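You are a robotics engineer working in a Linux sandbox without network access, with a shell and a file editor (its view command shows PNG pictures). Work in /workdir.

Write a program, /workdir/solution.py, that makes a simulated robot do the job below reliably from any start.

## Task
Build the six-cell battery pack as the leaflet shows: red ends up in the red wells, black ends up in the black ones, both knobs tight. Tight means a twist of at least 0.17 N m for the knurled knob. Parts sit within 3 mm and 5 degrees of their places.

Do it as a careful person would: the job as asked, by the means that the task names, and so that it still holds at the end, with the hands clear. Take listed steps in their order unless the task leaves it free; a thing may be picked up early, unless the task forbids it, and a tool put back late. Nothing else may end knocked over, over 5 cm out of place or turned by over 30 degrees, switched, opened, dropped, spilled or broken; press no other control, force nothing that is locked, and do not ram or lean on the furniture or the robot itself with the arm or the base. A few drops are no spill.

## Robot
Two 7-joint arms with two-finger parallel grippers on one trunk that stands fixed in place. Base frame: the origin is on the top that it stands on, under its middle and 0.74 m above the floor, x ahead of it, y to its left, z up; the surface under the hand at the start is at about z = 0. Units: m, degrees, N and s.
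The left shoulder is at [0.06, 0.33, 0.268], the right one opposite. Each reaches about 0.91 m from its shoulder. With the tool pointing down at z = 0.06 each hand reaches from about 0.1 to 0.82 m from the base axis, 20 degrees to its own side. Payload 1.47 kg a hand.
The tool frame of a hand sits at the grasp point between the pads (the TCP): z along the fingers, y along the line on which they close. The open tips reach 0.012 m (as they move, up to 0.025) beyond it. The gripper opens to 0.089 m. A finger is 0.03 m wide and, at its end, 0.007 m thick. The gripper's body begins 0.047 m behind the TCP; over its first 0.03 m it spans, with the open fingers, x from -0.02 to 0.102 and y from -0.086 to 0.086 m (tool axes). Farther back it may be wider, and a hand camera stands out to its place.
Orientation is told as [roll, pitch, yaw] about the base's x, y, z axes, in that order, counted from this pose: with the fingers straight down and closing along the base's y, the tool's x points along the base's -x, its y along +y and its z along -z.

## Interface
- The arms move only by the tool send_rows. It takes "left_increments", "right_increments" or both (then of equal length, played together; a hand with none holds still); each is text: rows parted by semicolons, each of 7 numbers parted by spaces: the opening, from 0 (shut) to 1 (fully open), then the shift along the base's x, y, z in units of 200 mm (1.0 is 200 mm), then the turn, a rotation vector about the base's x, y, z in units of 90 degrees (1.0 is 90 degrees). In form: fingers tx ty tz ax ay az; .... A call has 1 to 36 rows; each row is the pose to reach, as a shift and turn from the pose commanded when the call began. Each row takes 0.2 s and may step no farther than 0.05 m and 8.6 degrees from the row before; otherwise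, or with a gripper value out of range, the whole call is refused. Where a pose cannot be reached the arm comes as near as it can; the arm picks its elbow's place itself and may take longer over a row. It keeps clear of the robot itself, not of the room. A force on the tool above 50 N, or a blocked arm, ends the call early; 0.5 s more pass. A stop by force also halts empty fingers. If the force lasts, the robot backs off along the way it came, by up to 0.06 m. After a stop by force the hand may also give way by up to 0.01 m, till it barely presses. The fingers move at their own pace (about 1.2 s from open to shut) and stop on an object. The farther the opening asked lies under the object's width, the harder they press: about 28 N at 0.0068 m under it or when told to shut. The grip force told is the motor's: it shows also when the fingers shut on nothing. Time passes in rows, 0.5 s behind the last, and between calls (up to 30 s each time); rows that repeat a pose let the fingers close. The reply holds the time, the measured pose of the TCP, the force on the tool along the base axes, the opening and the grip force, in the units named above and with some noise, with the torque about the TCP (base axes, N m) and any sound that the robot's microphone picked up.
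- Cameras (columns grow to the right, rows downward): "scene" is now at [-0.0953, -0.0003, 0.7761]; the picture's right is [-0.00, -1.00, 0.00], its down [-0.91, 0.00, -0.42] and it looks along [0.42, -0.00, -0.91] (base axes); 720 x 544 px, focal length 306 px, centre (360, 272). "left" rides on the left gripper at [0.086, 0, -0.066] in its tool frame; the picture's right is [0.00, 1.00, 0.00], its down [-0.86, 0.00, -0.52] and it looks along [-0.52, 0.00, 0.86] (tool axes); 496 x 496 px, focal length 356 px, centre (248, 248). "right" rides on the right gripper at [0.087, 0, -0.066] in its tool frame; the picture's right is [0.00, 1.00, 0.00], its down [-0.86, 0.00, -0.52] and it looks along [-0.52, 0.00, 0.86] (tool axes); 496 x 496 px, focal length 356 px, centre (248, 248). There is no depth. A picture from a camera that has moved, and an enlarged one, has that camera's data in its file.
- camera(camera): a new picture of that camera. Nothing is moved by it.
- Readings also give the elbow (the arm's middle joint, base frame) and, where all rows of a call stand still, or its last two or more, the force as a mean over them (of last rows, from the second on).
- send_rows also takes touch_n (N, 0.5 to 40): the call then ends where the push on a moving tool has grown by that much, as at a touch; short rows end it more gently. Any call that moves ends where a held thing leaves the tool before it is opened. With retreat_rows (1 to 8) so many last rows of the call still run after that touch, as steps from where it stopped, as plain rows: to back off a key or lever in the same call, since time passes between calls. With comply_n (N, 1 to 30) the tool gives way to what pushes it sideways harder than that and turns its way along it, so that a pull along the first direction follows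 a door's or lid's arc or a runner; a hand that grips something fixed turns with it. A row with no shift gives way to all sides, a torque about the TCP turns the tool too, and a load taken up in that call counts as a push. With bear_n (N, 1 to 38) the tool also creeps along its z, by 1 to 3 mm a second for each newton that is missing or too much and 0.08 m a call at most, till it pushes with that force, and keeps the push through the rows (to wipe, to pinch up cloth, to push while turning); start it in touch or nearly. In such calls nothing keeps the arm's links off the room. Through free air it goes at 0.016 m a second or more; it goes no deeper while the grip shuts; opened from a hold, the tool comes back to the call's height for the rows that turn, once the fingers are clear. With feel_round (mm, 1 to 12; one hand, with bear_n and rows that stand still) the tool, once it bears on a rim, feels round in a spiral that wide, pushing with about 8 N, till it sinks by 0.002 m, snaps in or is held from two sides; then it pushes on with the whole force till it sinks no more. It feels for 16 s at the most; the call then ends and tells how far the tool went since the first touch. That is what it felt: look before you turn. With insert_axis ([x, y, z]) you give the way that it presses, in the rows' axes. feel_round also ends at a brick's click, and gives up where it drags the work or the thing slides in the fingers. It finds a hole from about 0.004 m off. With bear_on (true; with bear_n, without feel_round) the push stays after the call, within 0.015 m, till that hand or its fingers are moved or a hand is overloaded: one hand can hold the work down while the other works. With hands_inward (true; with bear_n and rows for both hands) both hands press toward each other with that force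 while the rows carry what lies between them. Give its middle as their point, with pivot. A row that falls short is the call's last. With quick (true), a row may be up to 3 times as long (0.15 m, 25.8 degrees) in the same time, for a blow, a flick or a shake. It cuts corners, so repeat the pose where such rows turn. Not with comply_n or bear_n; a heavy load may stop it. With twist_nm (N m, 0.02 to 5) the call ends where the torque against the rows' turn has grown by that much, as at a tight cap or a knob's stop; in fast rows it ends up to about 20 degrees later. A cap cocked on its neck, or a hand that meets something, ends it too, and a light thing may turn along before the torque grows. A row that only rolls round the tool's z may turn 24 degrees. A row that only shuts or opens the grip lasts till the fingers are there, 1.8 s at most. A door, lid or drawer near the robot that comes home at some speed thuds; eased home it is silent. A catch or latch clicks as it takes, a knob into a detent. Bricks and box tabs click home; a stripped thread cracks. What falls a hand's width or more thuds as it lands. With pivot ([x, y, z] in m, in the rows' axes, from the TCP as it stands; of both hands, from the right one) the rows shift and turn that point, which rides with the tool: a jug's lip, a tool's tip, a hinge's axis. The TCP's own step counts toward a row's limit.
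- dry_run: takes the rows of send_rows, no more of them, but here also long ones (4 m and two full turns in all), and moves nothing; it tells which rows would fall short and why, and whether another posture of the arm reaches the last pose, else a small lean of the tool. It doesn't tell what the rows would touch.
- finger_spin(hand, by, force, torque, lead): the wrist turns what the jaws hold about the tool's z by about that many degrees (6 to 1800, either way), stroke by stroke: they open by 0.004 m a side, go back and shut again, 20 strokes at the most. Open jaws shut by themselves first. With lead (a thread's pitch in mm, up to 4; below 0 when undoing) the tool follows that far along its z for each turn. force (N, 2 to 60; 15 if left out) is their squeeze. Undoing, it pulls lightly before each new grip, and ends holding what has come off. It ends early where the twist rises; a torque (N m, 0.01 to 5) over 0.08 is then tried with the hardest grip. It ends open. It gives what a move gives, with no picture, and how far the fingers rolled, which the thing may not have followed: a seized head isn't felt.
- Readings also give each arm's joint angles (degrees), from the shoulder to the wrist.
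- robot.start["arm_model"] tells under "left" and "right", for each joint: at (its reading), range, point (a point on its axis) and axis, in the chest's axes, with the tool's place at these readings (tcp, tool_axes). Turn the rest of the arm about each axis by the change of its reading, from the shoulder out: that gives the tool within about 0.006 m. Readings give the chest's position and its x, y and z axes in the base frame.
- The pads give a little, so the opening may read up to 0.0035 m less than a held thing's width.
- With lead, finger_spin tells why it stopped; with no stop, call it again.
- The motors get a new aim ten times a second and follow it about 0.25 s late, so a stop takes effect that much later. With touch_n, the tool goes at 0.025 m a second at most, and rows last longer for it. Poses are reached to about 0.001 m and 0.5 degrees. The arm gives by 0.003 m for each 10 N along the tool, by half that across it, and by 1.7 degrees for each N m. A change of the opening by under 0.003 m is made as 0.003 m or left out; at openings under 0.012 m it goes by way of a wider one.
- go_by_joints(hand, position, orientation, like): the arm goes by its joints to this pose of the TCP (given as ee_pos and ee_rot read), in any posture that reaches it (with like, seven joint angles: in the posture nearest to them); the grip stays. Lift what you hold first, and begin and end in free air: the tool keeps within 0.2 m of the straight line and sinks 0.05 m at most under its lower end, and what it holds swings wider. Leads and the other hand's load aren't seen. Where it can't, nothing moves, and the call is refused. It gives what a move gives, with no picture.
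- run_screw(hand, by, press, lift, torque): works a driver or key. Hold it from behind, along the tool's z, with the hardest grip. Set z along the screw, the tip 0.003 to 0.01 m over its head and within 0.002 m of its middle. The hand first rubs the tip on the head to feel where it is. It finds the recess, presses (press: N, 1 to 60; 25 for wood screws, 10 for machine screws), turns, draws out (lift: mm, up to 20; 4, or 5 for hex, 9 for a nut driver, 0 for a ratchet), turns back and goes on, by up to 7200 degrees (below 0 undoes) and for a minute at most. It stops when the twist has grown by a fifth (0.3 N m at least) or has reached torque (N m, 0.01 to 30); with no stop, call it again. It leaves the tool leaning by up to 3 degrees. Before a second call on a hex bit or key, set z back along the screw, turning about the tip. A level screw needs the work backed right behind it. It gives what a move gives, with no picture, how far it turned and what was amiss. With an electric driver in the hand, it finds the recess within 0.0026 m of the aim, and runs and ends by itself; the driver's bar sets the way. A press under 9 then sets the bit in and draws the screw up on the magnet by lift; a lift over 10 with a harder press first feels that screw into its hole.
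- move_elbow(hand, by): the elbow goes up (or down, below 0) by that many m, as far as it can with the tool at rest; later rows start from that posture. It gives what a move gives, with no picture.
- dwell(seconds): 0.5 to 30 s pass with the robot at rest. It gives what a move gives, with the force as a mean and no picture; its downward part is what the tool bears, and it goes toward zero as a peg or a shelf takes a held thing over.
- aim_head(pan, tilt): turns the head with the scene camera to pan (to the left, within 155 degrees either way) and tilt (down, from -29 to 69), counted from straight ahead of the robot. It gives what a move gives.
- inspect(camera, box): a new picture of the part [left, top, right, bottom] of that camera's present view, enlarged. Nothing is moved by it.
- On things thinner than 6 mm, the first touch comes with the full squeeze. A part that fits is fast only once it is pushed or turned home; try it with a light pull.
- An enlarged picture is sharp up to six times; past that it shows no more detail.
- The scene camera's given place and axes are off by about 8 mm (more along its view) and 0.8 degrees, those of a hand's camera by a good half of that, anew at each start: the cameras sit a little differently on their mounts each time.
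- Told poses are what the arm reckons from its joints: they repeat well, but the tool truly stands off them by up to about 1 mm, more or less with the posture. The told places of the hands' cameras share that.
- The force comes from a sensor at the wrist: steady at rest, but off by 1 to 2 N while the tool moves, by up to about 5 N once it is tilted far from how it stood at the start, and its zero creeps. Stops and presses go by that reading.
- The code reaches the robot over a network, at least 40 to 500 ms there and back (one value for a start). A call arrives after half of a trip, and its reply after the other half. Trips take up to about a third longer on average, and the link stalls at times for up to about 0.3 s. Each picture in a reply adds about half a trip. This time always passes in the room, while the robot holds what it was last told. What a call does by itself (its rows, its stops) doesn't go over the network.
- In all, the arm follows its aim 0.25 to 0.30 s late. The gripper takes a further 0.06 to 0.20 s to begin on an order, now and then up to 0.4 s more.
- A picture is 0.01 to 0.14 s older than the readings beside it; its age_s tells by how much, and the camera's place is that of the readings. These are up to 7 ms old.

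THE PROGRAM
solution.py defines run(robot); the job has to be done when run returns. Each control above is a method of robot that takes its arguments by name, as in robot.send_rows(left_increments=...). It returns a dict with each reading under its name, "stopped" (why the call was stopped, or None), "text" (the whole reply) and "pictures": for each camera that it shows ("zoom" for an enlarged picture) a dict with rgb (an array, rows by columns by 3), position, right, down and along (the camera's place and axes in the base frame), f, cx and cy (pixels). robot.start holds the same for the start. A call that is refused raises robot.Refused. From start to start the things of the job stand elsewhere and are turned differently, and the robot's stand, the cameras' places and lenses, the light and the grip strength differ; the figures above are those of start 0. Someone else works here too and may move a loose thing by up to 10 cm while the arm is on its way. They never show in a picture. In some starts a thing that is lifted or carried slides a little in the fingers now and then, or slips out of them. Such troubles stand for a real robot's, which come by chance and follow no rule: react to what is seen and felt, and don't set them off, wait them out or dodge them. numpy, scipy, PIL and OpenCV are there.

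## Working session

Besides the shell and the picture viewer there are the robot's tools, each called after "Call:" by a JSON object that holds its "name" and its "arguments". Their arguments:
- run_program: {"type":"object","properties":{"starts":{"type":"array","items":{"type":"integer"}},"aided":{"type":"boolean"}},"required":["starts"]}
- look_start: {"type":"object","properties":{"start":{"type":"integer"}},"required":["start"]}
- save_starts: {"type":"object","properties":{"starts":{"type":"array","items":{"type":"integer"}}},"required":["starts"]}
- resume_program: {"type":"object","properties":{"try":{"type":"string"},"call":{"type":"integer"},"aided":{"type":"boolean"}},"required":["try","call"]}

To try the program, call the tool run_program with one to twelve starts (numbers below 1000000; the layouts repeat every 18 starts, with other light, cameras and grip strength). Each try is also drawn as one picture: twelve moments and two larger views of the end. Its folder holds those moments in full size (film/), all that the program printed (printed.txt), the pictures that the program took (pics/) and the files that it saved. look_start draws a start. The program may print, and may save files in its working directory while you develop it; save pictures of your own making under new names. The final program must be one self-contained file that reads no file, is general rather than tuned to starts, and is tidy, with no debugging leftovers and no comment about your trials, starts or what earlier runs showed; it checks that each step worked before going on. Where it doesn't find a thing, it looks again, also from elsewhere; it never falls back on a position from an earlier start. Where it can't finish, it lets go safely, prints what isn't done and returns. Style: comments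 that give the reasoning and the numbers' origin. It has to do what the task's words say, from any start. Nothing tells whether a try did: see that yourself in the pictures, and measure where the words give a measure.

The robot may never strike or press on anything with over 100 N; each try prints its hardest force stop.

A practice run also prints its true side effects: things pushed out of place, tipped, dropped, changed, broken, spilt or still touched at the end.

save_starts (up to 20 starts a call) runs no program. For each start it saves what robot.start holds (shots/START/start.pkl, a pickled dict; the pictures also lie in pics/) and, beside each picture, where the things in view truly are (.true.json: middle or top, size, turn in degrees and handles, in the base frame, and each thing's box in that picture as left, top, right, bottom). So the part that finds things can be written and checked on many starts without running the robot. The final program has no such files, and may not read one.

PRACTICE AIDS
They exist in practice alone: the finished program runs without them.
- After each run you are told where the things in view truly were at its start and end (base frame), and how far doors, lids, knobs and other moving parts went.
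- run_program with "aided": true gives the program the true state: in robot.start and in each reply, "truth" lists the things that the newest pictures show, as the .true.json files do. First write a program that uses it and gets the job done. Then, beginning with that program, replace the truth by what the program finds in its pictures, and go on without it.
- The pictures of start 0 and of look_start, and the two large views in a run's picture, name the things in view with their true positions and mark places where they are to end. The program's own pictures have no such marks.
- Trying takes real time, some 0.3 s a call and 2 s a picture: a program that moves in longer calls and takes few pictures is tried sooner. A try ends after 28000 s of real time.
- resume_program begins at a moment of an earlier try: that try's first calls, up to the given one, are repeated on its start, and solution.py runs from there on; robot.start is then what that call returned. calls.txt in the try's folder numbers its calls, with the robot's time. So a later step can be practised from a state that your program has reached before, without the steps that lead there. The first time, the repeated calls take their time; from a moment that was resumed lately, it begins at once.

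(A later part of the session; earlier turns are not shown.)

```bash
cd /workdir && cat src/10_geom.py src/20_chain.py src/30_vision.py
```

```text
import itertools

import cv2
import numpy as np
from scipy.spatial import ConvexHull
from scipy.spatial.transform import Rotation

MM = 0.001
X, Y, Z = np.eye(3)
DOWN = np.diag([-1.0, 1.0, -1.0])  # tool axes at roll = pitch = yaw = 0


# ---------------------------------------------------------------- geometry
# A pose is a 4 x 4 matrix; lengths are in metres and angles in degrees.

def unit(v):
    v = np.asarray(v, float)
    return v / np.maximum(np.linalg.norm(v, axis=-1, keepdims=True), 1e-12)


def turn(axis, degrees):
    return Rotation.from_rotvec(unit(axis) * np.radians(degrees)).as_matrix()


def rotvec(R):
    return Rotation.from_matrix(R).as_rotvec()


def pose(R=None, p=(0, 0, 0)):
    T = np.eye(4)
    if R is not None:
        T[:3, :3] = R
    T[:3, 3] = p
    return T


def inv(T):
    return pose(T[:3, :3].T, -T[:3, :3].T @ T[:3, 3])


def apply(T, points):
    return np.asarray(points, float) @ T[:3, :3].T + T[:3, 3]


def shifted(T, by):
    return pose(T[:3, :3], T[:3, 3] + by)


def nudged(T, step):
    """T shifted by step[:3] and turned about its own origin by the rotation vector step[3:]."""
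    return pose(Rotation.from_rotvec(step[3:]).as_matrix() @ T[:3, :3], T[:3, 3] + step[:3])


def angle(a, b):
    return float(np.degrees(np.arccos(np.clip(unit(a) @ unit(b), -1, 1))))


def swing(a, b):
    """The shortest turn that takes direction a to direction b."""
    axis = np.cross(a, b)
    if np.linalg.norm(axis) < 1e-9:
        axis = np.cross(a, X if abs(unit(a)[0]) < 0.9 else Y)
    return turn(axis, angle(a, b))


def heading(v):
    return float(np.degrees(np.arctan2(v[1], v[0])))


def wrap(degrees, period=360.0):
    return (degrees + period / 2) % period - period / 2


def apart(A, B):
    """Distance and angle between two poses."""
    return (float(np.linalg.norm(A[:3, 3] - B[:3, 3])),
            float(np.degrees(np.linalg.norm(rotvec(A[:3, :3] @ B[:3, :3].T)))))


def tool_axes(along, closing):
    z = unit(along)
    y = unit(closing - (closing @ z) * z)
    return np.column_stack([np.cross(y, z), y, z])


# ---------------------------------------------------------------- arm kinematics

class Chain:
    """One arm's joints, from robot.start["arm_model"]; used to judge poses before they are tried."""

    def __init__(self, model, chest):
        self.at = np.array(model["at"], float)
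        self.range = np.array(model["range"], float)
        self.points = apply(chest, model["point"])
        self.axes = unit(np.array(model["axis"]) @ chest[:3, :3].T)
        axes = Rotation.from_matrix(np.array(model["tool_axes"]).T).as_matrix()
        self.tool = chest @ pose(axes, model["tcp"])
        self.shoulder = self.points[0]
        self.sense = np.sign(self.axes[0, 2])  # the left arm counts its roll joints the other way

    def forward(self, q):
        """For n sets of joint angles: the tool's axes and place, and each joint's point and axis."""
        n = len(q)
        R, t = np.tile(np.eye(3), (n, 1, 1)), np.zeros((n, 3))
        points, axes = np.zeros((n, 7, 3)), np.zeros((n, 7, 3))
        for j, (p, w) in enumerate(zip(self.points, self.axes)):
            points[:, j], axes[:, j] = R @ p + t, R @ w
            K = np.cross(np.eye(3), w)
            a = np.radians(q[:, j] - self.at[j])[:, None, None]
            R = R @ (np.eye(3) + np.sin(a) * K + (1 - np.cos(a)) * K @ K)
            t = points[:, j] - R @ p
        return R @ self.tool[:3, :3], R @ self.tool[:3, 3] + t, points, axes

    def solve(self, poses):
        """Elbow-up joint angles (joint 3 at zero) for the poses, and the room left to the nearest limit."""
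        poses = np.asarray(poses).reshape(-1, 4, 4)
        goal_R, goal_p = poses[:, :3, :3], poses[:, :3, 3]
        out = goal_p - 0.25 * goal_R[:, :, 2] - self.shoulder
        q = np.tile([0.0, -10, 0, 125, 0, 65, 0], (len(poses), 1))
        q[:, 0] = self.sense * np.degrees(np.arctan2(out[:, 1], out[:, 0]))
        R, _, _, axes = self.forward(q)
        twist = Rotation.from_matrix(np.swapaxes(R, 1, 2) @ goal_R).as_quat()
        sign = np.sign(np.einsum("ni,ni->n", axes[:, 6], R[:, :, 2]))
        q[:, 6] = wrap(sign * 2 * np.degrees(np.arctan2(twist[:, 2], twist[:, 3])))
        free = [0, 1, 3, 4, 5, 6]
        for _ in range(24):
            R, p, points, axes = self.forward(q)
            spin = Rotation.from_matrix(goal_R @ np.swapaxes(R, 1, 2)).as_rotvec()
            error = np.hstack([goal_p - p, 0.3 * spin])
            if np.abs(error).max() < 2e-4:
                break
            J = np.concatenate([np.cross(axes, p[:, None] - points), 0.3 * axes], 2)[:, free]
            step = np.linalg.solve(J @ np.swapaxes(J, 1, 2) + 2e-4 * np.eye(6), J @ error[:, :, None])[:, :, 0]
            q[:, free] += np.degrees(step / np.maximum(1, np.abs(step).max(1, keepdims=True) / 0.4))
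        q[:, 6] = wrap(q[:, 6])
        room = np.minimum(q - self.range[:, 0], self.range[:, 1] - q).min(1)
        room[np.abs(error).max(1) > 2 * MM] = -180
        return q, room


# ---------------------------------------------------------------- fitting shapes to pictures

def _chroma(plus, minus):
    return lambda c: (c[..., plus] - c[..., minus]) / (c.sum(-1) + 30)


# Colour measures that hardly change with shading, and the least step in each that counts as an edge.
TINTS = {
    "red": (_chroma(0, 1), 0.05),
    "teal": (_chroma(1, 0), 0.05),
    "blue": (_chroma(2, 0), 0.04),
    "gold": (_chroma(1, 2), 0.02),
    "light": (lambda c: np.sqrt(c.sum(-1) / 765), 0.025),
    "dark": (lambda c: -np.sqrt(c.sum(-1) / 765), 0.025),
}


class View:
    """A picture with its camera; `mount` is the error of the camera's told pose, in its own axes."""

    def __init__(self, picture, mount=np.eye(4), tool=None):
        self.rgb = np.ascontiguousarray(picture["rgb"][..., :3], np.float32)
        axes = np.column_stack([picture["right"], picture["down"], picture["along"]])
        self.told = pose(Rotation.from_matrix(axes).as_matrix(), picture["position"])
        self.pose = self.told @ mount
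        self.tool = tool
        self.f = float(picture["f"])
        self.centre = np.array([picture["cx"], picture["cy"]]) - 0.5  # array indices count pixel middles
        self.size = np.array(self.rgb.shape[1::-1])
        self.blockers = []

    @property
    def eye(self):
        return self.pose[:3, 3]

    def project(self, points):
        c = (np.asarray(points) - self.eye) @ self.pose[:3, :3]
        return self.f * c[..., :2] / np.maximum(c[..., 2:], MM) + self.centre

    def ray(self, uv):
        uv = (np.asarray(uv, float) - self.centre) / self.f
        return np.concatenate([uv, np.ones_like(uv[..., :1])], -1) @ self.pose[:3, :3].T

    def on_level(self, uv, z):
        d = self.ray(uv)
        return self.eye + d * (z - self.eye[2]) / d[..., 2:]

    def inside(self, uv, margin=0):
        return ((uv >= margin) & (uv <= self.size - 1 - margin)).all(-1)

    def colours(self, uv):
        grid = np.asarray(uv, np.float32).reshape(-1, uv.shape[-2] if uv.ndim > 2 else 1, 2)
        out = cv2.remap(self.rgb, grid[..., 0], grid[..., 1], cv2.INTER_LINEAR, borderMode=cv2.BORDER_REPLICATE)
        return out.reshape(*uv.shape[:-1], 3)

    def per_mm(self, point):
        """Pixels for each millimetre at that point."""
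        return self.f * MM / max(np.linalg.norm(point - self.eye), 0.02)


class Piece:
    """A convex body, or a flat mark that faces one way, that stands out by one of the TINTS."""

    def __init__(self, points, tint=None, facing=None, solid=None):
        self.points = np.asarray(points, float)
        self.tint, self.facing = tint, facing
        self.planes = None
        if facing is None if solid is None else solid:
            planes = ConvexHull(self.points).equations
            self.planes = planes[np.unique(planes.round(5), axis=0, return_index=True)[1]]
        self.middle = self.points.mean(0)
        self.radius = np.linalg.norm(self.points - self.middle, axis=1).max()

    def hides(self, eye, points, grow):
        """Which of the points the body, grown by so much, hides from the eye (all in its own axes)."""
        d = points - eye
        near = np.linalg.norm(np.cross(unit(d), self.middle - eye), axis=1) < self.radius + grow
        if near.any():
            rate = d[near] @ self.planes[:, :3].T
            gap = grow - self.planes[:, :3] @ eye - self.planes[:, 3]
            t = gap / np.where(np.abs(rate) < 1e-12, 1e-12, rate)
            enter = np.where(rate < 0, t, 0).max(1)
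            leave = np.where(rate >= 0, t, 1).min(1)
            near[near] = enter < np.minimum(leave, 1)
        return near


def ring(radius, z, at=(0, 0), n=36):
    a = np.arange(n) * 2 * np.pi / n
    return np.column_stack([at[0] + radius * np.cos(a), at[1] + radius * np.sin(a), np.full(n, z)])


def lathe(profile, at=(0, 0), n=36):
    """Points of a body of revolution from (radius, height) pairs."""
    return np.vstack([ring(r, z, at, n) for r, z in profile])


def slab(half_x, half_y, heights, corner=0.0):
    """Points of a rectangle with rounded corners, at each of the heights."""
    arc = ring(corner, 0, n=24)[:7 if corner else 1, :2] + [half_x - corner, half_y - corner]
    outline = np.vstack([arc * s for s in itertools.product((1, -1), repeat=2)])
    return np.vstack([np.column_stack([outline, np.full(len(outline), z)]) for z in heights])


def block(low, high):
    return np.array(list(itertools.product(*zip(low, high))), float)


def outline(shape, T, view, spacing):
    """Visible outline points of the shape at pose T: own coordinates, outward normals in the picture, piece."""
    eye = apply(inv(T), view.eye)
    found = []
    for k, piece in enumerate(shape):
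        if piece.tint is None or piece.facing is not None and unit(eye - piece.middle) @ piece.facing < 0.2:
            continue
        uv = view.project(apply(T, piece.points))
        a = cv2.convexHull(uv.astype(np.float32), returnPoints=False)[:, 0]
        b = np.roll(a, -1)
        side = uv[b] - uv[a]
        length = np.linalg.norm(side, axis=1) + 1e-9
        ends = np.cumsum(length)
        n = int(np.clip(ends[-1] / spacing, 8, 120))
        s = (np.arange(n) + 0.5) * ends[-1] / n
        i = np.searchsorted(ends, s)
        back = ((ends[i] - s) / length[i])[:, None]
        points = piece.points[a[i]] * back + piece.points[b[i]] * (1 - back)
        found.append((points, side[i, ::-1] * [1, -1] / length[i, None], np.full(n, k)))
    if not found:
        return np.zeros((0, 3)), np.zeros((0, 2)), np.zeros(0, int)
    points, normals, owner = (np.concatenate(v) for v in zip(*found))
    world = apply(T, points)
    seen = view.inside(view.project(world), 3)
    tints = np.array([str(piece.tint) for piece in shape])[owner]
    for k, piece in enumerate(shape):
        if piece.planes is not None:
            # Against a piece of the same tint an outline does not show, even if that piece lies behind it.
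            depth = np.where(tints == piece.tint, 3.0, 1.0)[:, None]
            seen &= (owner == k) | ~piece.hides(eye, eye + (points - eye) * depth, -0.15 * MM)
    for piece, at, grow in view.blockers:
        back = inv(at)
        seen &= ~piece.hides(apply(back, view.eye), apply(back, world), grow)
    return points[seen], normals[seen], owner[seen]


def edges(shape, T, view, reach, spacing=6.0):
    """Looks across the outline, within `reach` pixels, for the step out of each piece's tint.

    Returns the outline points, their normals, where the edge was found, and a weight (0: no edge).
    """
    points, normals, owner = outline(shape, T, view, spacing)
    uv = view.project(apply(T, points))
    if not len(points):
        return points, normals, uv, np.zeros(0)
    stride = max(0.7, reach / 14)
    half = int(np.ceil(reach / stride)) + 3
    offsets = np.arange(-half, half + 1) * stride
    line = uv[:, None] + offsets[:, None] * normals[:, None]
    along = normals[:, None, ::-1] * [1, -1] * min(1.5, spacing / 3)
    colours = sum(view.colours(line + k * along) for k in (-1, 0, 1)) / 3
    step = np.zeros((len(points), len(offsets) - 4))
    tints = np.array([str(piece.tint) for piece in shape])[owner]
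    for name in set(tints):
        measure, least = TINTS[name]
        v = measure(colours[tints == name])
        step[tints == name] = (v[:, :-4] + v[:, 1:-3] - v[:, 3:-1] - v[:, 4:]) / (2 * least)
    offsets = offsets[2:-2]
    mid = step[:, 1:-1]
    peak = (mid >= step[:, :-2]) & (mid > step[:, 2:]) & (mid > 1)
    merit = np.where(peak, np.sqrt(np.abs(mid)) * np.exp(-0.8 * (offsets[1:-1] / reach) ** 2), 0)
    rows, best = np.arange(len(points)), merit.argmax(1) + 1
    low, top, high = (step[rows, best + k] for k in (-1, 0, 1))
    fine = np.clip(0.5 * (low - high) / np.minimum(low - 2 * top + high, -1e-6), -1, 1)
    weight = np.where(merit.max(1) > 0, np.clip(top / 3, 0, 1), 0)
    return points, normals, uv + (offsets[best] + fine * stride)[:, None] * normals, weight


def slopes(view, world, normals):
    """How far each point's image moves along its normal, per metre that the point moves."""
    c = (world - view.eye) @ view.pose[:3, :3]
    d = np.column_stack([normals, -(normals * c[:, :2]).sum(1) / c[:, 2]])
    return (view.f / c[:, 2:] * d) @ view.pose[:3, :3].T


def robust(miss, scale):
    return 1 / (1 + (miss / scale) ** 2) ** 2


def fit(shape, T, views, reaches, firm=(0.02, 0.02, 0.02, 30, 30, 30), spacing=6.0):
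    """Moves pose T till the shape's outline lies on the edges in all views; returns it and a score, 0 to 1.

    `reaches` are the search widths in mm, one for each round. `firm` tells how well T is known
    beforehand: along (m) and about (degrees) the base axes.
    """
    start = T
    hold = 1 / np.concatenate([firm[:3], np.radians(firm[3:])]) ** 2
    score = 0.0
    for reach in reaches:
        scales = [view.per_mm(T[:3, 3]) for view in views]
        sets = [edges(shape, T, view, max(2.5, reach * s), spacing) for view, s in zip(views, scales)]
        if sum((weight > 0).sum() for *_, weight in sets) < 8:
            return T, 0.0
        for tight in (0.7, 0.4, 0.25):
            H = np.diag(hold)
            g = -hold * np.concatenate([T[:3, 3] - start[:3, 3], rotvec(T[:3, :3] @ start[:3, :3].T)])
            hits = total = 0
            for view, s, (points, normals, found, weight) in zip(views, scales, sets):
                world = apply(T, points)
                miss = ((found - view.project(world)) * normals).sum(1)
                J = slopes(view, world, normals)
                J = np.hstack([J, np.cross(world - T[:3, 3], J)])
                noise = max(1.0, tight * reach * s)
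                w = weight * robust(miss, 1.5 * noise) / (2 * noise) ** 2
                H, g = H + (J.T * w) @ J, g + J.T @ (w * miss)
                hits += ((weight > 0) & (np.abs(miss) < max(1.2, 0.35 * s))).sum()
                total += len(points)
            T = nudged(T, np.linalg.solve(H, g))
            score = hits / max(total, 1)
    return T, score
```

```bash
cd /workdir && cat src/40_shapes.py src/45_calib.py
```

```text
# ---------------------------------------------------------------- the kit and the gripper
# Sizes in mm, from the task's text and from outlines fitted to close pictures of the parts.

PITCH = 25 * MM                    # between wells
WELLS = [(i * PITCH, j * PITCH) for i in (-1, 0, 1) for j in (-0.5, 0.5)]
POSTS = [(-48 * MM, 0), (48 * MM, 0)]
DECK = 38 * MM                     # the carrier's top face over the table
BOARD = 12 * MM                    # the board's top over the table
SHOULDER, STUD = 37 * MM, 76 * MM  # each post's step and tip over the carrier's top face
# Kit axes: origin in the middle of the carrier's top face, x along it to the robot's right, y away.
RINGS = [(-145, 15), (-205, 15), (-265, 15), (-120, 85), (-180, 85), (-240, 85)]
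PINS = [(-165, -54), (-235, -54)]
CAMERA = pose(turn(Y, -31.15) @ np.array([[0, -1, 0], [1, 0, 0], [0, 0, 1.0]]), (86.5 * MM, 0, -66.1 * MM))
OPEN = 88.8 * MM


def body(points, tint=None):
    return Piece(np.asarray(points) * MM, tint)


def mark(points, tint, facing=Z):
    return Piece(np.asarray(points) * MM, tint, facing)


def tip_reach(opening):
    """How far the finger tips reach beyond the TCP: they ride on 55 mm links."""
    return 12.5 * MM + np.sqrt(0.055 ** 2 - (opening / 2 - 8.8 * MM) ** 2) - 42.0 * MM


def finger_shape(opening):
    def plate(half_width, low, high, sides, corner):
        p = slab(half_width, (high - low) / 2, sides, corner)
        return np.column_stack([p[:, 0], p[:, 2], p[:, 1] + (low + high) / 2])

    tip, gap = tip_reach(opening) / MM, opening / 2 / MM
    shape = []
    for s in (-1, 1):
        shape += [body(plate(14.6, tip - 38.5, tip - 1.3, [s * gap, s * (gap + 2.05)], 2.8), "dark"),
                  body(plate(15.75, tip - 39.5, tip, [s * (gap + 2.05), s * (gap + 6.95)], 3.7), "dark"),
                  body(plate(7.6, tip - 45, tip - 7.1, [s * (gap + 6), s * (gap + 14)], 7), "dark"),
                  body(block((-17, s * (gap + 1), tip - 80), (17, s * (gap + 24), tip - 38)))]
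    return shape


CARRIER = [mark(slab(56, 27, [0], 8), "light"), body(slab(55.5, 26.5, [-26, -0.5], 8))]
CARRIER += [mark(ring(12.3, 0, np.array(well) / MM), "dark") for well in WELLS]
for _x in (-48, 48):
    CARRIER += [body(lathe([(5, 0), (5, 37)], (_x, 0), 12)), body(lathe([(3, 37), (3, 76)], (_x, 0), 12))]
BOARD_SHAPE = [body(block((-310, -90, -38), (310, 150, -26)), "gold"),
               body(block((-310, 142, -26), (310, 150, -4)), "gold")]
RING_SHAPE = [body(lathe([(14.3, -26), (14.3, -14)], at, 16)) for at in RINGS]


class Kind:
    """A sort of part: its look, its bounding size, and the turns that leave it looking the same."""

    def __init__(self, name, shape, half, round_):
        self.name, self.shape, self.round = name, shape, round_
        self.half = np.array(half) * MM
        self.size = 2 * np.linalg.norm(self.half[1:] if round_ else self.half)
        self.points = np.vstack([piece.points for piece in shape])


CELL = Kind("cell", [
    body(lathe([(10.5, -23.1), (10.5, 20.9)]), "teal"),
    body(lathe([(10.5, 20.9), (10.5, 33.3), (9.8, 34.05)]), "red"),
    body(lathe([(10.5, -23.1), (10.5, -34.3), (9.8, -35)]), "dark"),
    mark(ring(8.65, -35.05), "light", -Z)], (10.5, 10.5, 35), True)
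GRID = Kind("grid", [body(slab(56, 27, [-7, 7], 8), "red")]
            + [mark(ring(11.1, 7, np.array(well) / MM), "dark") for well in WELLS]
            + [mark(ring(3, 7, (x, 0)), "dark") for x in (-48, 48)], (56, 27, 7), False)
BRIDGE = Kind("bridge", [
    body(np.vstack([slab(11.2, 23.6, [-1.1, 5], 1.5), slab(10.8, 23.2, [-2.2, 6.1], 1.1),
                    slab(9.7, 22.1, [-2.6, 6.5])]), "blue"),
    mark(slab(4, 17.9, [6.5]), "red")]
    + [body(lathe([(9.7, -2.6), (9.7, -4.8), (8.2, -6.5)], (0, y)), "red") for y in (-12.5, 12.5)],
    (11.2, 23.6, 6.5), False)
COVER = Kind("cover", [body(slab(55.8, 26.9, [-5, 5], 8), "dark"), mark(slab(33.05, 21.05, [5]), "light")]
             + [mark(ring(3, 5, (x, 0)), "dark") for x in (-48, 48)], (55.8, 26.9, 5), False)
KNOB = Kind("knob", [body(lathe([(10.9, -6.5), (12.4, -5), (12.4, 5.4), (11.4, 6.5)]), "gold")],
            (12.4, 12.4, 6.5), True)


# ---------------------------------------------------------------- finding the kit, truing the cameras

LEVEL = (0.02, 0.02, 0.02, 0.3, 0.3, 10)  # for fit(): a thing known to lie level


def find_board(view):
    """The kit's axes, roughly: the board is the one wooden rectangle of its size on the table."""
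    step = 4 * MM
    xs, ys = np.arange(0.06, 0.66, step), np.arange(-0.7, 0.7, step)
    level = np.stack(np.meshgrid(xs, ys, [BOARD], indexing="ij"), -1)[:, :, 0]
    uv = view.project(level)
    colours = view.colours(uv)
    warm = _chroma(0, 2)(colours)
    wood = ((warm > np.median(warm) + 0.09) & view.inside(uv)).astype(np.float32) - 0.4
    best = (0.45, None)
    for yaw in range(-40, 41, 2):
        corners = slab(0.31, 0.12, [0])[[0, 1, 3, 2], :2] @ turn(Z, yaw - 90)[:2, :2].T / step
        half = np.ceil(np.abs(corners).max(0)).astype(int)
        stamp = cv2.fillConvexPoly(np.zeros(2 * half + 1, np.float32), (corners + half)[:, ::-1].astype(np.int32), 1)
        match = cv2.filter2D(wood, -1, stamp, borderType=cv2.BORDER_CONSTANT) / (0.6 * stamp.sum())
        if match.max() > best[0]:
            middle = level[np.unravel_index(match.argmax(), match.shape)]
            best = (match.max(), pose(turn(Z, yaw - 90), middle) @ pose(None, (0, -0.03, DECK - BOARD)))
    if best[1] is None:
        return None
    T, score = fit(BOARD_SHAPE + CARRIER, best[1], [view], (20, 14, 9, 6, 4), (0.03, 0.03, 0.03, 2, 2, 5), 3)
    return T if score > 0.4 else None


def levelled(T, z):
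    return pose(turn(Z, heading(T[:3, 0])), (*T[:2, 3], z))


def true_camera(mount, carrier, finger_views, carrier_views, reaches):
    """Fits a hand camera's mount, and the carrier's pose with it; returns both and a score.

    The fingers fix the camera's place on the hand; the carrier, seen from several sides, fixes its aim.
    """
    spread = np.array([5 * MM, 5 * MM, 8 * MM, *np.radians([0.5] * 3), 0.02, 0.02, 0.02, *np.radians([0.15, 0.15, 5])])
    start, score = carrier, 0.0
    for reach in reaches:
        sets = []
        for view, shape in finger_views + [(view, CARRIER) for view in carrier_views]:
            view.pose = view.told @ mount
            T = carrier if shape is CARRIER else view.tool
            scale = view.per_mm(T[:3, 3])
            sets.append((view, shape is CARRIER, scale, edges(shape, T, view, max(2.5, reach * scale))))
        for tight in (0.7, 0.4, 0.25):
            off = np.concatenate([mount[:3, 3], rotvec(mount[:3, :3]), carrier[:3, 3] - start[:3, 3],
                                  rotvec(carrier[:3, :3] @ start[:3, :3].T)])
            H, g, hits = np.diag(1 / spread ** 2), -off / spread ** 2, []
            for view, of_carrier, scale, (points, normals, found, weight) in sets:
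                view.pose = view.told @ mount
                world = apply(carrier if of_carrier else view.tool, points)
                miss = ((found - view.project(world)) * normals).sum(1)
                slope, axes = slopes(view, world, normals), view.told[:3, :3]
                J = np.hstack([-slope @ axes, -np.cross(world - view.eye, slope) @ axes,
                               slope * of_carrier, np.cross(world - carrier[:3, 3], slope) * of_carrier])
                noise = max(1.0, tight * reach * scale)
                w = weight * robust(miss, 1.5 * noise) / ((4 if of_carrier else 2) * noise) ** 2
                H, g = H + (J.T * w) @ J, g + J.T @ (w * miss)
                hits.append(((weight > 0) & (np.abs(miss) < 1.5)).sum() / max(len(miss), 1))
            step = np.linalg.solve(H, g)
            mount, carrier, score = nudged(mount, step[:6]), nudged(carrier, step[6:]), min(hits)
    return mount, carrier, score


def find_carrier(view, near):
    """The carrier's pose near a guess; starts a well's width apart keep the fit off the wrong well."""
    shifts = [near[:3, :3] @ (i * 0.012, j * 0.012, 0) for i in (-1, 0, 1) for j in (-1, 0, 1)]
    fits = [fit(CARRIER, shifted(near, s), [view], (8, 5, 3, 1.5), (0.02, 0.02, 0.02, 1, 1, 5), 9) for s in shifts]
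    return max(fits, key=lambda f: f[1])
```

```bash
cd /workdir && cat src/50_hand.py src/55_world.py; cat dev/util.py dev/mont.py dev/base1.py
```

```text
# ---------------------------------------------------------------- driving the robot

class Trouble(Exception):
    """A step did not work; the job goes on from a fresh look."""


def zoom_box(view, point, span):
    """A box in the view round a point, `span` metres across there (pictures are sharp up to six times)."""
    aspect = view.size / view.size.min()
    half = np.clip(view.per_mm(point) * span / MM, view.size.min() / 6, view.size.min()) * aspect / 2
    middle = np.clip(view.project(point) + 0.5, half, view.size - half)
    return [int(round(v)) for v in (*(middle - half), *(middle + half))]


class Hand:
    """One arm. Its poses are counted as its camera tells them, so that what it sees and where it goes agree."""

    def __init__(self, robot, side, readings):
        self.robot, self.side, self.readings = robot, side, readings
        start = robot.start
        axes = Rotation.from_matrix(np.array(start["chest axes"]).T).as_matrix()
        self.chain = Chain(start["arm_model"][side], pose(axes, start["chest position"]))
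        self.out = np.sign(self.chain.shoulder[1])  # +1 for the left arm
        self.mount = np.eye(4)
        self.calibrated = False
        self.asked = OPEN
        self.load = None  # (part, its pose in the tool's axes)
        self.wide = View(start["pictures"][side])
        self.note_offset(self.wide)
        # Out to the side and high, where the arm hides nothing of the board from the head's camera.
        self.rest = pose(turn(Z, 180) @ DOWN, self.chain.shoulder * [1, 1, 0] + [0.22, 0.12 * self.out, 0.3])

    def read(self, name):
        return self.readings[f"{self.side}_{name}"]

    def read_pose(self):
        return pose(Rotation.from_euler("xyz", self.read("ee_rot"), degrees=True).as_matrix() @ DOWN,
                    self.read("ee_pos"))

    def note_offset(self, view):
        view.tool = view.told @ inv(CAMERA)
        read = self.read_pose()
        self.offset = np.concatenate([view.tool[:3, 3] - read[:3, 3], rotvec(view.tool[:3, :3] @ read[:3, :3].T)])

    @property
    def pose(self):
        return nudged(self.read_pose(), self.offset)

    @property
    def opening(self):
        return self.read("opening")

    @property
    def force(self):
        return np.array(self.readings.get(f"{self.side}_mean force", self.read("ft_force")), float)

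    def call(self, control, **arguments):
        try:
            reply = getattr(self.robot, control)(**arguments)
        except self.robot.Refused as refusal:
            raise Trouble(f"{control} was refused: {refusal}") from refusal
        if f"{self.side}_ee_pos" in reply:
            self.readings.update(reply)
        return reply

    def rows(self, poses):
        now = self.pose
        rows = [(self.asked / OPEN, *(T[:3, 3] - now[:3, 3]) / 0.2,
                 *np.degrees(rotvec(T[:3, :3] @ now[:3, :3].T)) / 90) for T in poses]
        return {f"{self.side}_increments": ";".join(" ".join(f"{v:.5f}" for v in row) for row in rows)}

    def play(self, poses, **options):
        """Goes through the poses, a row each; returns why the move stopped early, or None."""
        poses = list(poses)
        while poses:
            # A row is a turn from the call's start, and that has to stay under half a circle.
            now = self.pose
            n = next((i for i, T in enumerate(poses[:36]) if apart(T, now)[1] > 170), 36)
            reply = self.call("send_rows", **self.rows(poses[:n]), **options)
            if any("out of reach" in key for key in reply):
                raise Trouble(f"the {self.side} arm fell short of a pose")
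            if reply["stopped"]:
                return reply["stopped"]
            poses = poses[n:]
        return None

    def line(self, goal, speed=0.15, **options):
        """A straight move; rows last 0.2 s and may turn 8.6 degrees."""
        now = self.pose
        step = np.concatenate([goal[:3, 3] - now[:3, 3], rotvec(goal[:3, :3] @ now[:3, :3].T)])
        distance, degrees = apart(goal, now)
        n = int(np.ceil(max(distance / (0.2 * speed), degrees / 7, 1)))
        return self.play([nudged(now, step * k / n) for k in range(1, n + 1)] + [goal], **options)

    def go(self, goal, speed=0.15):
        """A straight move that should meet nothing."""
        stop = self.line(goal, speed)
        if stop:
            raise Trouble(f"the {self.side} arm was stopped: {stop}")

    def settle(self, goal, speed=0.08):
        """Goes to the pose and takes out the millimetre by which the arm may miss it."""
        for _ in range(3):
            self.go(goal, speed)
            distance, degrees = apart(goal, self.pose)
            if distance < 0.25 * MM and degrees < 0.25:
                break

    def fingers(self, opening):
        self.asked = float(np.clip(opening, 0, OPEN))
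        self.play([self.pose] * 3)

    def reaches(self, poses):
        return "every row is in reach" in self.call("dry_run", **self.rows(poses))["text"]

    def look(self, point=None, span=0.1):
        """A picture of the hand's camera, enlarged round the point if one is given."""
        if point is None:
            picture = self.call("camera", camera=self.side)["pictures"][self.side]
        else:
            self.wide.pose = self.pose @ CAMERA @ self.mount
            box = zoom_box(self.wide, point, span)
            picture = self.call("inspect", camera=self.side, box=box)["pictures"]["zoom"]
        view = View(picture, self.mount)
        self.note_offset(view)
        view.blockers = [(piece, view.tool, 0.8 * MM) for piece in finger_shape(self.opening)]
        return view

    def route(self, start, joints, goal, height):
        """Poses from start to goal by way of that height, winding the wrist the way its joints allow."""
        target = self.chain.solve(goal)[0][0]

        def split(R):
            lean = swing(-Z, R[:, 2])
            return rotvec(lean), heading(-(lean.T @ R)[:, 0])

        by_joints = self.chain.forward(np.linspace(joints, target, 24))[0]
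        yaws = np.unwrap([split(R)[1] for R in by_joints], period=360)
        (lean0, yaw0), (lean1, yaw1) = split(start[:3, :3]), split(goal[:3, :3])
        winding = yaws[-1] - yaws[0]
        winding += wrap(yaw1 - yaw0 - winding)
        a, b = (np.append(T[:2, 3], max(T[2, 3], height)) for T in (start, goal))
        degrees = np.hypot(winding, np.degrees(np.linalg.norm(lean1 - lean0)))
        n = int(np.ceil(max(np.linalg.norm(b - a) / 0.03, degrees / 7, 1)))
        # The elbow folds up at about 0.2 m from the shoulder: swing round it rather than cut across.
        hub = self.chain.shoulder[:2]
        least = min(0.28, *(np.linalg.norm(p[:2] - hub) for p in (a, b)))
        across = []
        for f in np.arange(1, n + 1) / n:
            p = a + (b - a) * f
            p[:2] = hub + unit(p[:2] - hub) * max(np.linalg.norm(p[:2] - hub), least)
            lean = Rotation.from_rotvec(lean0 + (lean1 - lean0) * f).as_matrix()
            across.append(pose(lean @ turn(Z, yaw0 + winding * f) @ DOWN, p))

        def climb(T, z0, z1):
            steps = int(np.ceil(abs(z1 - z0) / 0.025 - 1e-6))
            return [pose(T[:3, :3], (*T[:2, 3], z)) for z in np.linspace(z0, z1, steps + 1)[1:]]

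        # Rows cut corners, so each corner's pose is given twice.
        up, down = climb(start, start[2, 3], a[2]), climb(goal, b[2], goal[2, 3])
        return up + up[-1:] + across + across[-1:] + down + down[-1:]


# ---------------------------------------------------------------- what stands where

class Part:
    def __init__(self, kind, T, score=1.0):
        self.kind, self.pose, self.score = kind, T, score

    @property
    def middle(self):
        return self.pose[:3, 3]

    @property
    def tilt(self):
        return angle(self.pose[:3, 2], Z)

    def solid(self):
        return Solid(self.pose, self.kind.half, self.kind.round)


class Solid:
    """A box, or a cylinder about its z axis, to keep clear of."""

    def __init__(self, T, half, round_=False):
        self.back, self.half, self.round = inv(T), np.asarray(half, float), round_

    def distance(self, points):
        q = np.abs(apply(self.back, points))
        if self.round:
            q = np.stack([np.hypot(q[..., 0], q[..., 1]), q[..., 2]], -1) - self.half[1:]
        else:
            q = q - self.half
        return np.linalg.norm(np.maximum(q, 0), axis=-1) + np.minimum(q.max(-1), 0)


def solid(T, low, high, round_=False):
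    """The solid between two corners, given in mm in the axes of T."""
    low, high = np.array(low) * MM, np.array(high) * MM
    return Solid(T @ pose(None, (low + high) / 2), np.abs(high - low) / 2, round_)


def pillar(T, at, radius, low, high):
    return solid(T, (at[0] - radius, at[1] - radius, low), (at[0] + radius, at[1] + radius, high), True)


def skin(low, high, step):
    """Points on the faces of a box, in mm."""
    axes = [np.linspace(a, b, int(np.ceil(abs(b - a) / step)) + 1) for a, b in zip(low, high)]
    p = np.stack(np.meshgrid(*axes, indexing="ij"), -1).reshape(-1, 3)
    return p[((p == low) | (p == high)).any(1)]


def gripper_boxes(opening):
    """The gripper as boxes (mm, tool axes), each with the spacing of its test points."""
    tip, gap = tip_reach(opening) / MM, opening / 2 / MM
    boxes = [((-20, -54, -100), (20, 54, -47), 16), ((-30, -54, -150), (30, 54, -100), 20),
             ((-40, -40, -230), (40, 40, -150), 30), ((-44, -18, -92), (-22, 18, -60), 16),
             ((70, -13, -76), (102, 13, -47), 14), ((25, -5, -100), (75, 5, -68), 16)]
    for s in (-1, 1):
        boxes += [((-12.5, s * gap, tip - 3), (12.5, s * (gap + 7), tip), 3.6),
                  ((-15.8, s * gap, tip - 17), (15.8, s * (gap + 7), tip - 2.5), 4),
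                  ((-15.8, s * gap, tip - 40), (15.8, s * (gap + 7), tip - 21), 8),
                  ((-7.6, s * (gap + 7), tip - 40), (7.6, s * (gap + 14), tip - 7), 8),
                  ((-14, s * (gap + 2), tip - 55), (14, s * (gap + 24), tip - 40), 14),
                  ((-12, s * (gap + 14), tip - 85), (12, s * (gap + 42), tip - 55), 16)]
    return boxes


def gripper_points(opening):
    """Test points on the gripper, and how much room each wants: more where they lie far apart."""
    sets = [(skin(low, high, step), 0.3 * step if step > 8 else 0) for low, high, step in gripper_boxes(opening)]
    return np.vstack([p for p, _ in sets]) * MM, np.concatenate([np.full(len(p), r) for p, r in sets]) * MM


def part_points(kind):
    points = skin(-kind.half / MM, kind.half / MM, 6) * MM
    if kind.round:
        across = np.linalg.norm(points[:, :2], axis=1, keepdims=True)
        points[:, :2] *= np.minimum(1, kind.half[0] / np.maximum(across, 1e-9))
    return points


def clearance(poses, points, wants, solids, enough=0.02):
    """For each pose, the least room between the points and the solids, up to `enough`."""
    poses = np.asarray(poses).reshape(-1, 4, 4)
    wants = np.broadcast_to(wants, len(points))
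    room = np.full(len(poses), enough)
    # Test clumps of points as balls first; only those near a solid are tested point by point.
    _, clump = np.unique(np.floor(points / 0.04), axis=0, return_inverse=True)
    groups = [np.flatnonzero(clump.ravel() == k) for k in range(clump.max() + 1)]
    middles = np.array([points[g].mean(0) for g in groups])
    radii = np.array([(np.linalg.norm(points[g] - m, axis=1) + wants[g]).max() for g, m in zip(groups, middles)])
    turns, places = np.swapaxes(poses[:, :3, :3], 1, 2), poses[:, None, :3, 3]
    balls = middles @ turns + places
    for thing in solids:
        near = thing.distance(balls) - radii < room[:, None]
        for k in np.flatnonzero(near.any(0)):
            who = np.flatnonzero(near[:, k] & (room > -5 * MM))
            if len(who):
                gaps = thing.distance(points[groups[k]] @ turns[who] + places[who]) - wants[groups[k]]
                room[who] = np.minimum(room[who], gaps.min(1))
    return room


class World:
    """The kit's board and carrier, the loose parts, and those that are built in."""

    def __init__(self, board, shoulders):
        self.board = board    # the kit's axes, as they lie on the board
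        self.carrier = board  # the carrier has a little play between its stops
        self.shoulders = shoulders
        self.loose, self.built = [], []

    def solids(self, but=None):
        B, C, base = self.board, self.carrier, np.eye(4)
        out = [solid(base, (-2000, -2000, -500), (2000, 2000, 0)),
               solid(B, (-310, -90, -60), (310, 150, -26)), solid(B, (-310, 142, -60), (310, 150, -4)),
               solid(C, (-56, -27, -60), (56, 27, 0)), solid(C, (-69, -8, -60), (-56, 8, -12)),
               solid(C, (-61, -32, -60), (61, 32, -18)),
               # Leaflets stand in a row behind the boards, 0.265 m high and leaning back by 28 degrees.
               solid(B @ pose(turn(X, -27), (0, 0.158, -DECK)), (-900, 0, -100), (900, 300, 305)),
               solid(base, (-90, -40, 0), (55, 40, 700))]  # the head's mast
        out += [pillar(base, p / MM, 68, 0, 340) for p in self.shoulders]
        out += [pillar(B, at, 14.3, -60, -14) for at in RINGS] + [pillar(B, at, 4, -60, -20) for at in PINS]
        for at in np.array(POSTS) / MM:
            out += [pillar(C, at, 4.5, 0, 37), pillar(C, at, 3, 0, 76)]
        return out + [part.solid() for part in self.loose + self.built if part is not but]

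    def blockers(self, but=None):
        """What may hide a part from a camera."""
        out = [(piece, self.board, 0.5 * MM) for piece in RING_SHAPE]
        out += [(piece, self.board, -1.5 * MM) for piece in BOARD_SHAPE]
        if but is not CARRIER:
            out += [(piece, self.carrier, 0) for piece in CARRIER if piece.planes is not None]
        return out + [(piece, part.pose, 0) for part in self.loose + self.built if part is not but
                      for piece in part.kind.shape if piece.planes is not None]

    def floor(self, point):
        """The height of the board or the table under a point."""
        x, y, _ = apply(inv(self.board), point)
        return BOARD if abs(x) < 0.31 and -0.09 < y < 0.15 else 0.0


import glob,pickle,sys,time,json,os
sys.path.insert(0,'/workdir/dev')
from mont import mont
from scipy.optimize import least_squares
for _f in sorted(glob.glob('/workdir/src/*.py')):
    exec(compile(open(_f).read(),_f,'exec'))
np.set_printoptions(precision=3,suppress=True,linewidth=160)
def toolpose(r,h): return pose(Rotation.from_euler('xyz',r[h+'_ee_rot'],degrees=True).as_matrix()@DOWN,r[h+'_ee_pos'])
def draw(view,items,up=1,crop=None,found=True,reach=4):
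    im=cv2.resize(view.rgb.astype(np.uint8),None,fx=up,fy=up,interpolation=cv2.INTER_CUBIC)
    for shape,T in items:
        p,n,q,w=edges(shape,T,view,reach,4)
        uv=view.project(apply(T,p))
        for a,b,ww in zip(uv,q,w):
            good=ww>0 and np.linalg.norm(a-b)<1.5
            x,y=((a+0.5)*up-0.5).round().astype(int)
            im[max(y,0):y+1+(up>1),max(x,0):x+1+(up>1)]=(0,255,0) if good else (255,0,255)
    return im
def dimfit(make,x0,scale,views,rounds,verbose=True):
    """make(x)->list of (shape,T,view index list, mount). Free fit of any numbers."""
    x=np.array(x0,float); scale=np.array(scale,float)
    for reach in rounds:
        sets=[]
        for j,(shape,T,vi,mount) in enumerate(make(x)):
            for i in vi:
                v=views[i]; v.pose=v.told@mount
                p,n,q,w=edges(shape,T,v,reach,5)
                _,_,own=outline(shape,T,v,5)
                # express each point as a mix of two piece points
                idx=[]
                for pt,k in zip(p,own):
                    P=shape[k].points; uv=v.project(apply(T,P)) 
                    idx.append(k)
                A=np.zeros((len(p),2),int);Bf=np.zeros(len(p)); off=np.cumsum([0]+[len(s.points) for s in shape])
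                for k in set(own):
                    P=shape[k].points; a=cv2.convexHull(v.project(apply(T,P)).astype(np.float32),returnPoints=False)[:,0]; b=np.roll(a,-1)
                    m=own==k; d=P[b]-P[a]; t=np.clip(((p[m][:,None]-P[a])*d).sum(2)/((d*d).sum(1)+1e-18),0,1)
                    e=np.linalg.norm(P[a]+t[...,None]*d-p[m][:,None],axis=2).argmin(1)
                    A[m]=np.c_[a[e],b[e]]+off[k]; Bf[m]=t[np.arange(len(e)),e]
                g=w>0; sets.append((j,i,A[g],Bf[g],n[g],q[g],w[g],own[g],len(p)))
        xs=x.copy()
        def res(z,split=False):
            x=xs+z*scale; M=make(x); out=[]
            PP=[np.vstack([s.points for s in m[0]]) for m in M]
            for j,i,A,Bf,n,q,w,own,_ in sets:
                v=views[i]; v.pose=v.told@M[j][3]
                P=PP[j][A[:,0]]*(1-Bf[:,None])+PP[j][A[:,1]]*Bf[:,None]
                out.append(((q-v.project(apply(M[j][1],P)))*n).sum(1)*np.sqrt(w))
            if split: return out
            return np.concatenate(out+[(x-x0)/scale*0.3])
        r=least_squares(res,np.zeros(len(x)),loss='cauchy',f_scale=max(0.4,reach/6),max_nfev=8,diff_step=None,x_scale=1.0,jac=lambda z:np.array([(res(z+e*1e-3)-r0)/1e-3 for r0 in [res(z)] for e in np.eye(len(z))]).T)
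        x=xs+r.x*scale
    out=res(r.x,True)
    if verbose: print("med res",np.round(np.percentile([np.median(np.abs(o)) for o in out if len(o)],[10,50,90,100]),2),"found",np.round(np.percentile([len(o)/max(1,s[-1]) for o,s in zip(out,sets)],[0,50]),2))
    return x
def step6(v): return nudged(np.eye(4),np.r_[np.array(v[:3])*MM,np.radians(v[3:6])])
import sys,pickle
from PIL import Image, ImageDraw
def mont(ims,out,cols=3,labels=None,size=None):
    ims=[Image.fromarray(i) if not isinstance(i,Image.Image) else i for i in ims]
    if size: ims=[i.resize((size,int(size*i.height/i.width)),Image.LANCZOS) for i in ims]
    w=max(i.width for i in ims);h=max(i.height for i in ims)
    M=Image.new('RGB',(w*cols,h*((len(ims)+cols-1)//cols)))
    for k,i in enumerate(ims):
        i=i.copy()
        if labels: ImageDraw.Draw(i).text((3,3),str(labels[k]),fill=(255,0,255))
        M.paste(i,((k%cols)*w,(k//cols)*h))
    M.save(out)
if __name__=='__main__':
    S=pickle.load(open(sys.argv[1]+'/shots.pkl','rb')); idx=[int(i) for i in sys.argv[2].split(',')]
    mont([S[i]['pic']['rgb'] for i in idx],'/tmp/v.png',int(sys.argv[3]) if len(sys.argv)>3 else 3,[f"{i} {S[i]['tag']}" for i in idx])
import pickle,time,os,sys
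class A:
    def __init__(s,robot):
        s.r=robot; s.last=robot.start; s.open={'left':1.,'right':1.}; s.shots=[]
        st=robot.start; chest=pose(np.array(st['chest axes']).T,st['chest position'])
        s.chain={h:Chain(st['arm_model'][h],chest) for h in s.open}
        s.truth=st.get('truth')
    def pose(s,h): return pose(Rotation.from_euler('xyz',s.last[h+'_ee_rot'],degrees=True).as_matrix()@DOWN,s.last[h+'_ee_pos'])
    def rows(s,h,T0,Ts):
        return ';'.join(' '.join('%.5f'%v for v in [s.open[h],*((T[:3,3]-T0[:3,3])/0.2),*(np.degrees(rotvec(T[:3,:3]@T0[:3,:3].T))/90)]) for T in Ts)
    def path(s,h,T,step=0.04):
        T0=s.pose(h); c=s.chain[h]; q0=np.array(s.last[h+'_joint angles']); q1,room=c.solve(T)
        qs=q0+np.linspace(0,1,30)[:,None]*(q1[0]-q0)
        def split(R):
            S=swing(-Z,R[:,2]); return rotvec(S),heading(-(S.T@R)[:,0])
        ys=np.unwrap([split(R)[1] for R in c.forward(qs)[0]],period=360)
        (s0,y0),(s1,y1)=split(T0[:3,:3]),split(T[:3,:3])
        dy=ys[-1]-ys[0]; dy+=wrap(y1-y0-dy)
        n=int(np.ceil(max(1,np.linalg.norm(T[:3,3]-T0[:3,3])/step,(abs(dy)+np.degrees(np.linalg.norm(s1-s0)))/8)))
        return [pose(Rotation.from_rotvec(s0+(s1-s0)*f).as_matrix()@turn(Z,y0+dy*f)@DOWN,T0[:3,3]+(T[:3,3]-T0[:3,3])*f) for f in np.arange(1,n+1)/n],q1[0],room[0]
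    def move(s,h,T=None,o=None,step=0.04,hold=1,**kw):
        T=s.pose(h) if T is None else T
        if o is not None: s.open[h]=o
        Ts,q1,room=s.path(h,T,step); Ts+= [T]*hold
        t=time.time()
        for k in range(0,len(Ts),20):
            s.last=s.r.send_rows(**{h+'_increments':s.rows(h,s.pose(h),Ts[k:k+20])},**kw)
            short=[k+str(v) for k,v in s.last.items() if 'out of reach' in k]
            if s.last['stopped'] or short: break
        Q=s.pose(h)
        print('move',h[0],np.round(T[:3,3],4),'err',np.round((Q-T)[:3,3]*1e3,1),'%.2f'%apart(Q,T)[1],s.last['stopped'] or '',short or '','q',np.round(s.last[h+'_joint angles']),'ik',np.round(q1),'F',s.last[h+'_ft_force'],'op',s.last[h+'_opening'],s.last[h+'_grasp_force'],'%.1fs'%(time.time()-t))
        return s.last
    def travel(s,h,T,z=0.2):
        T0=s.pose(h)
        if T0[2,3]<z-0.01: s.move(h,shifted(T0,Z*(z-T0[2,3])),hold=0)
        if T[2,3]<z: s.move(h,shifted(T,Z*(z-T[2,3])),hold=0)
        s.move(h,T,hold=2)
    def shot(s,cam,tag,box=None):
        r=s.r.camera(camera=cam) if box is None else s.r.inspect(camera=cam,box=[int(v) for v in box])
        pic=r['pictures'][cam if box is None else 'zoom']
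        s.shots.append(dict(tag=tag,cam=cam,pic=pic,read={k:v for k,v in s.last.items() if k not in('pictures','arm_model')},truth=r.get('truth')))
        return r
    def save(s): pickle.dump(s.shots,open('shots.pkl','wb'))
    def lookpose(s,target,dist,tilt,yaw):
        R=turn(Z,yaw)@turn(Y,31.1-tilt)@DOWN
        c=np.array(target)-dist*R@np.array([-0.517,0,0.856])
        return pose(R,c-R@np.array([0.086,0,-0.066]))
def cbox(w): return [248-w/2,248-w/2,248+w/2,248+w/2]
```

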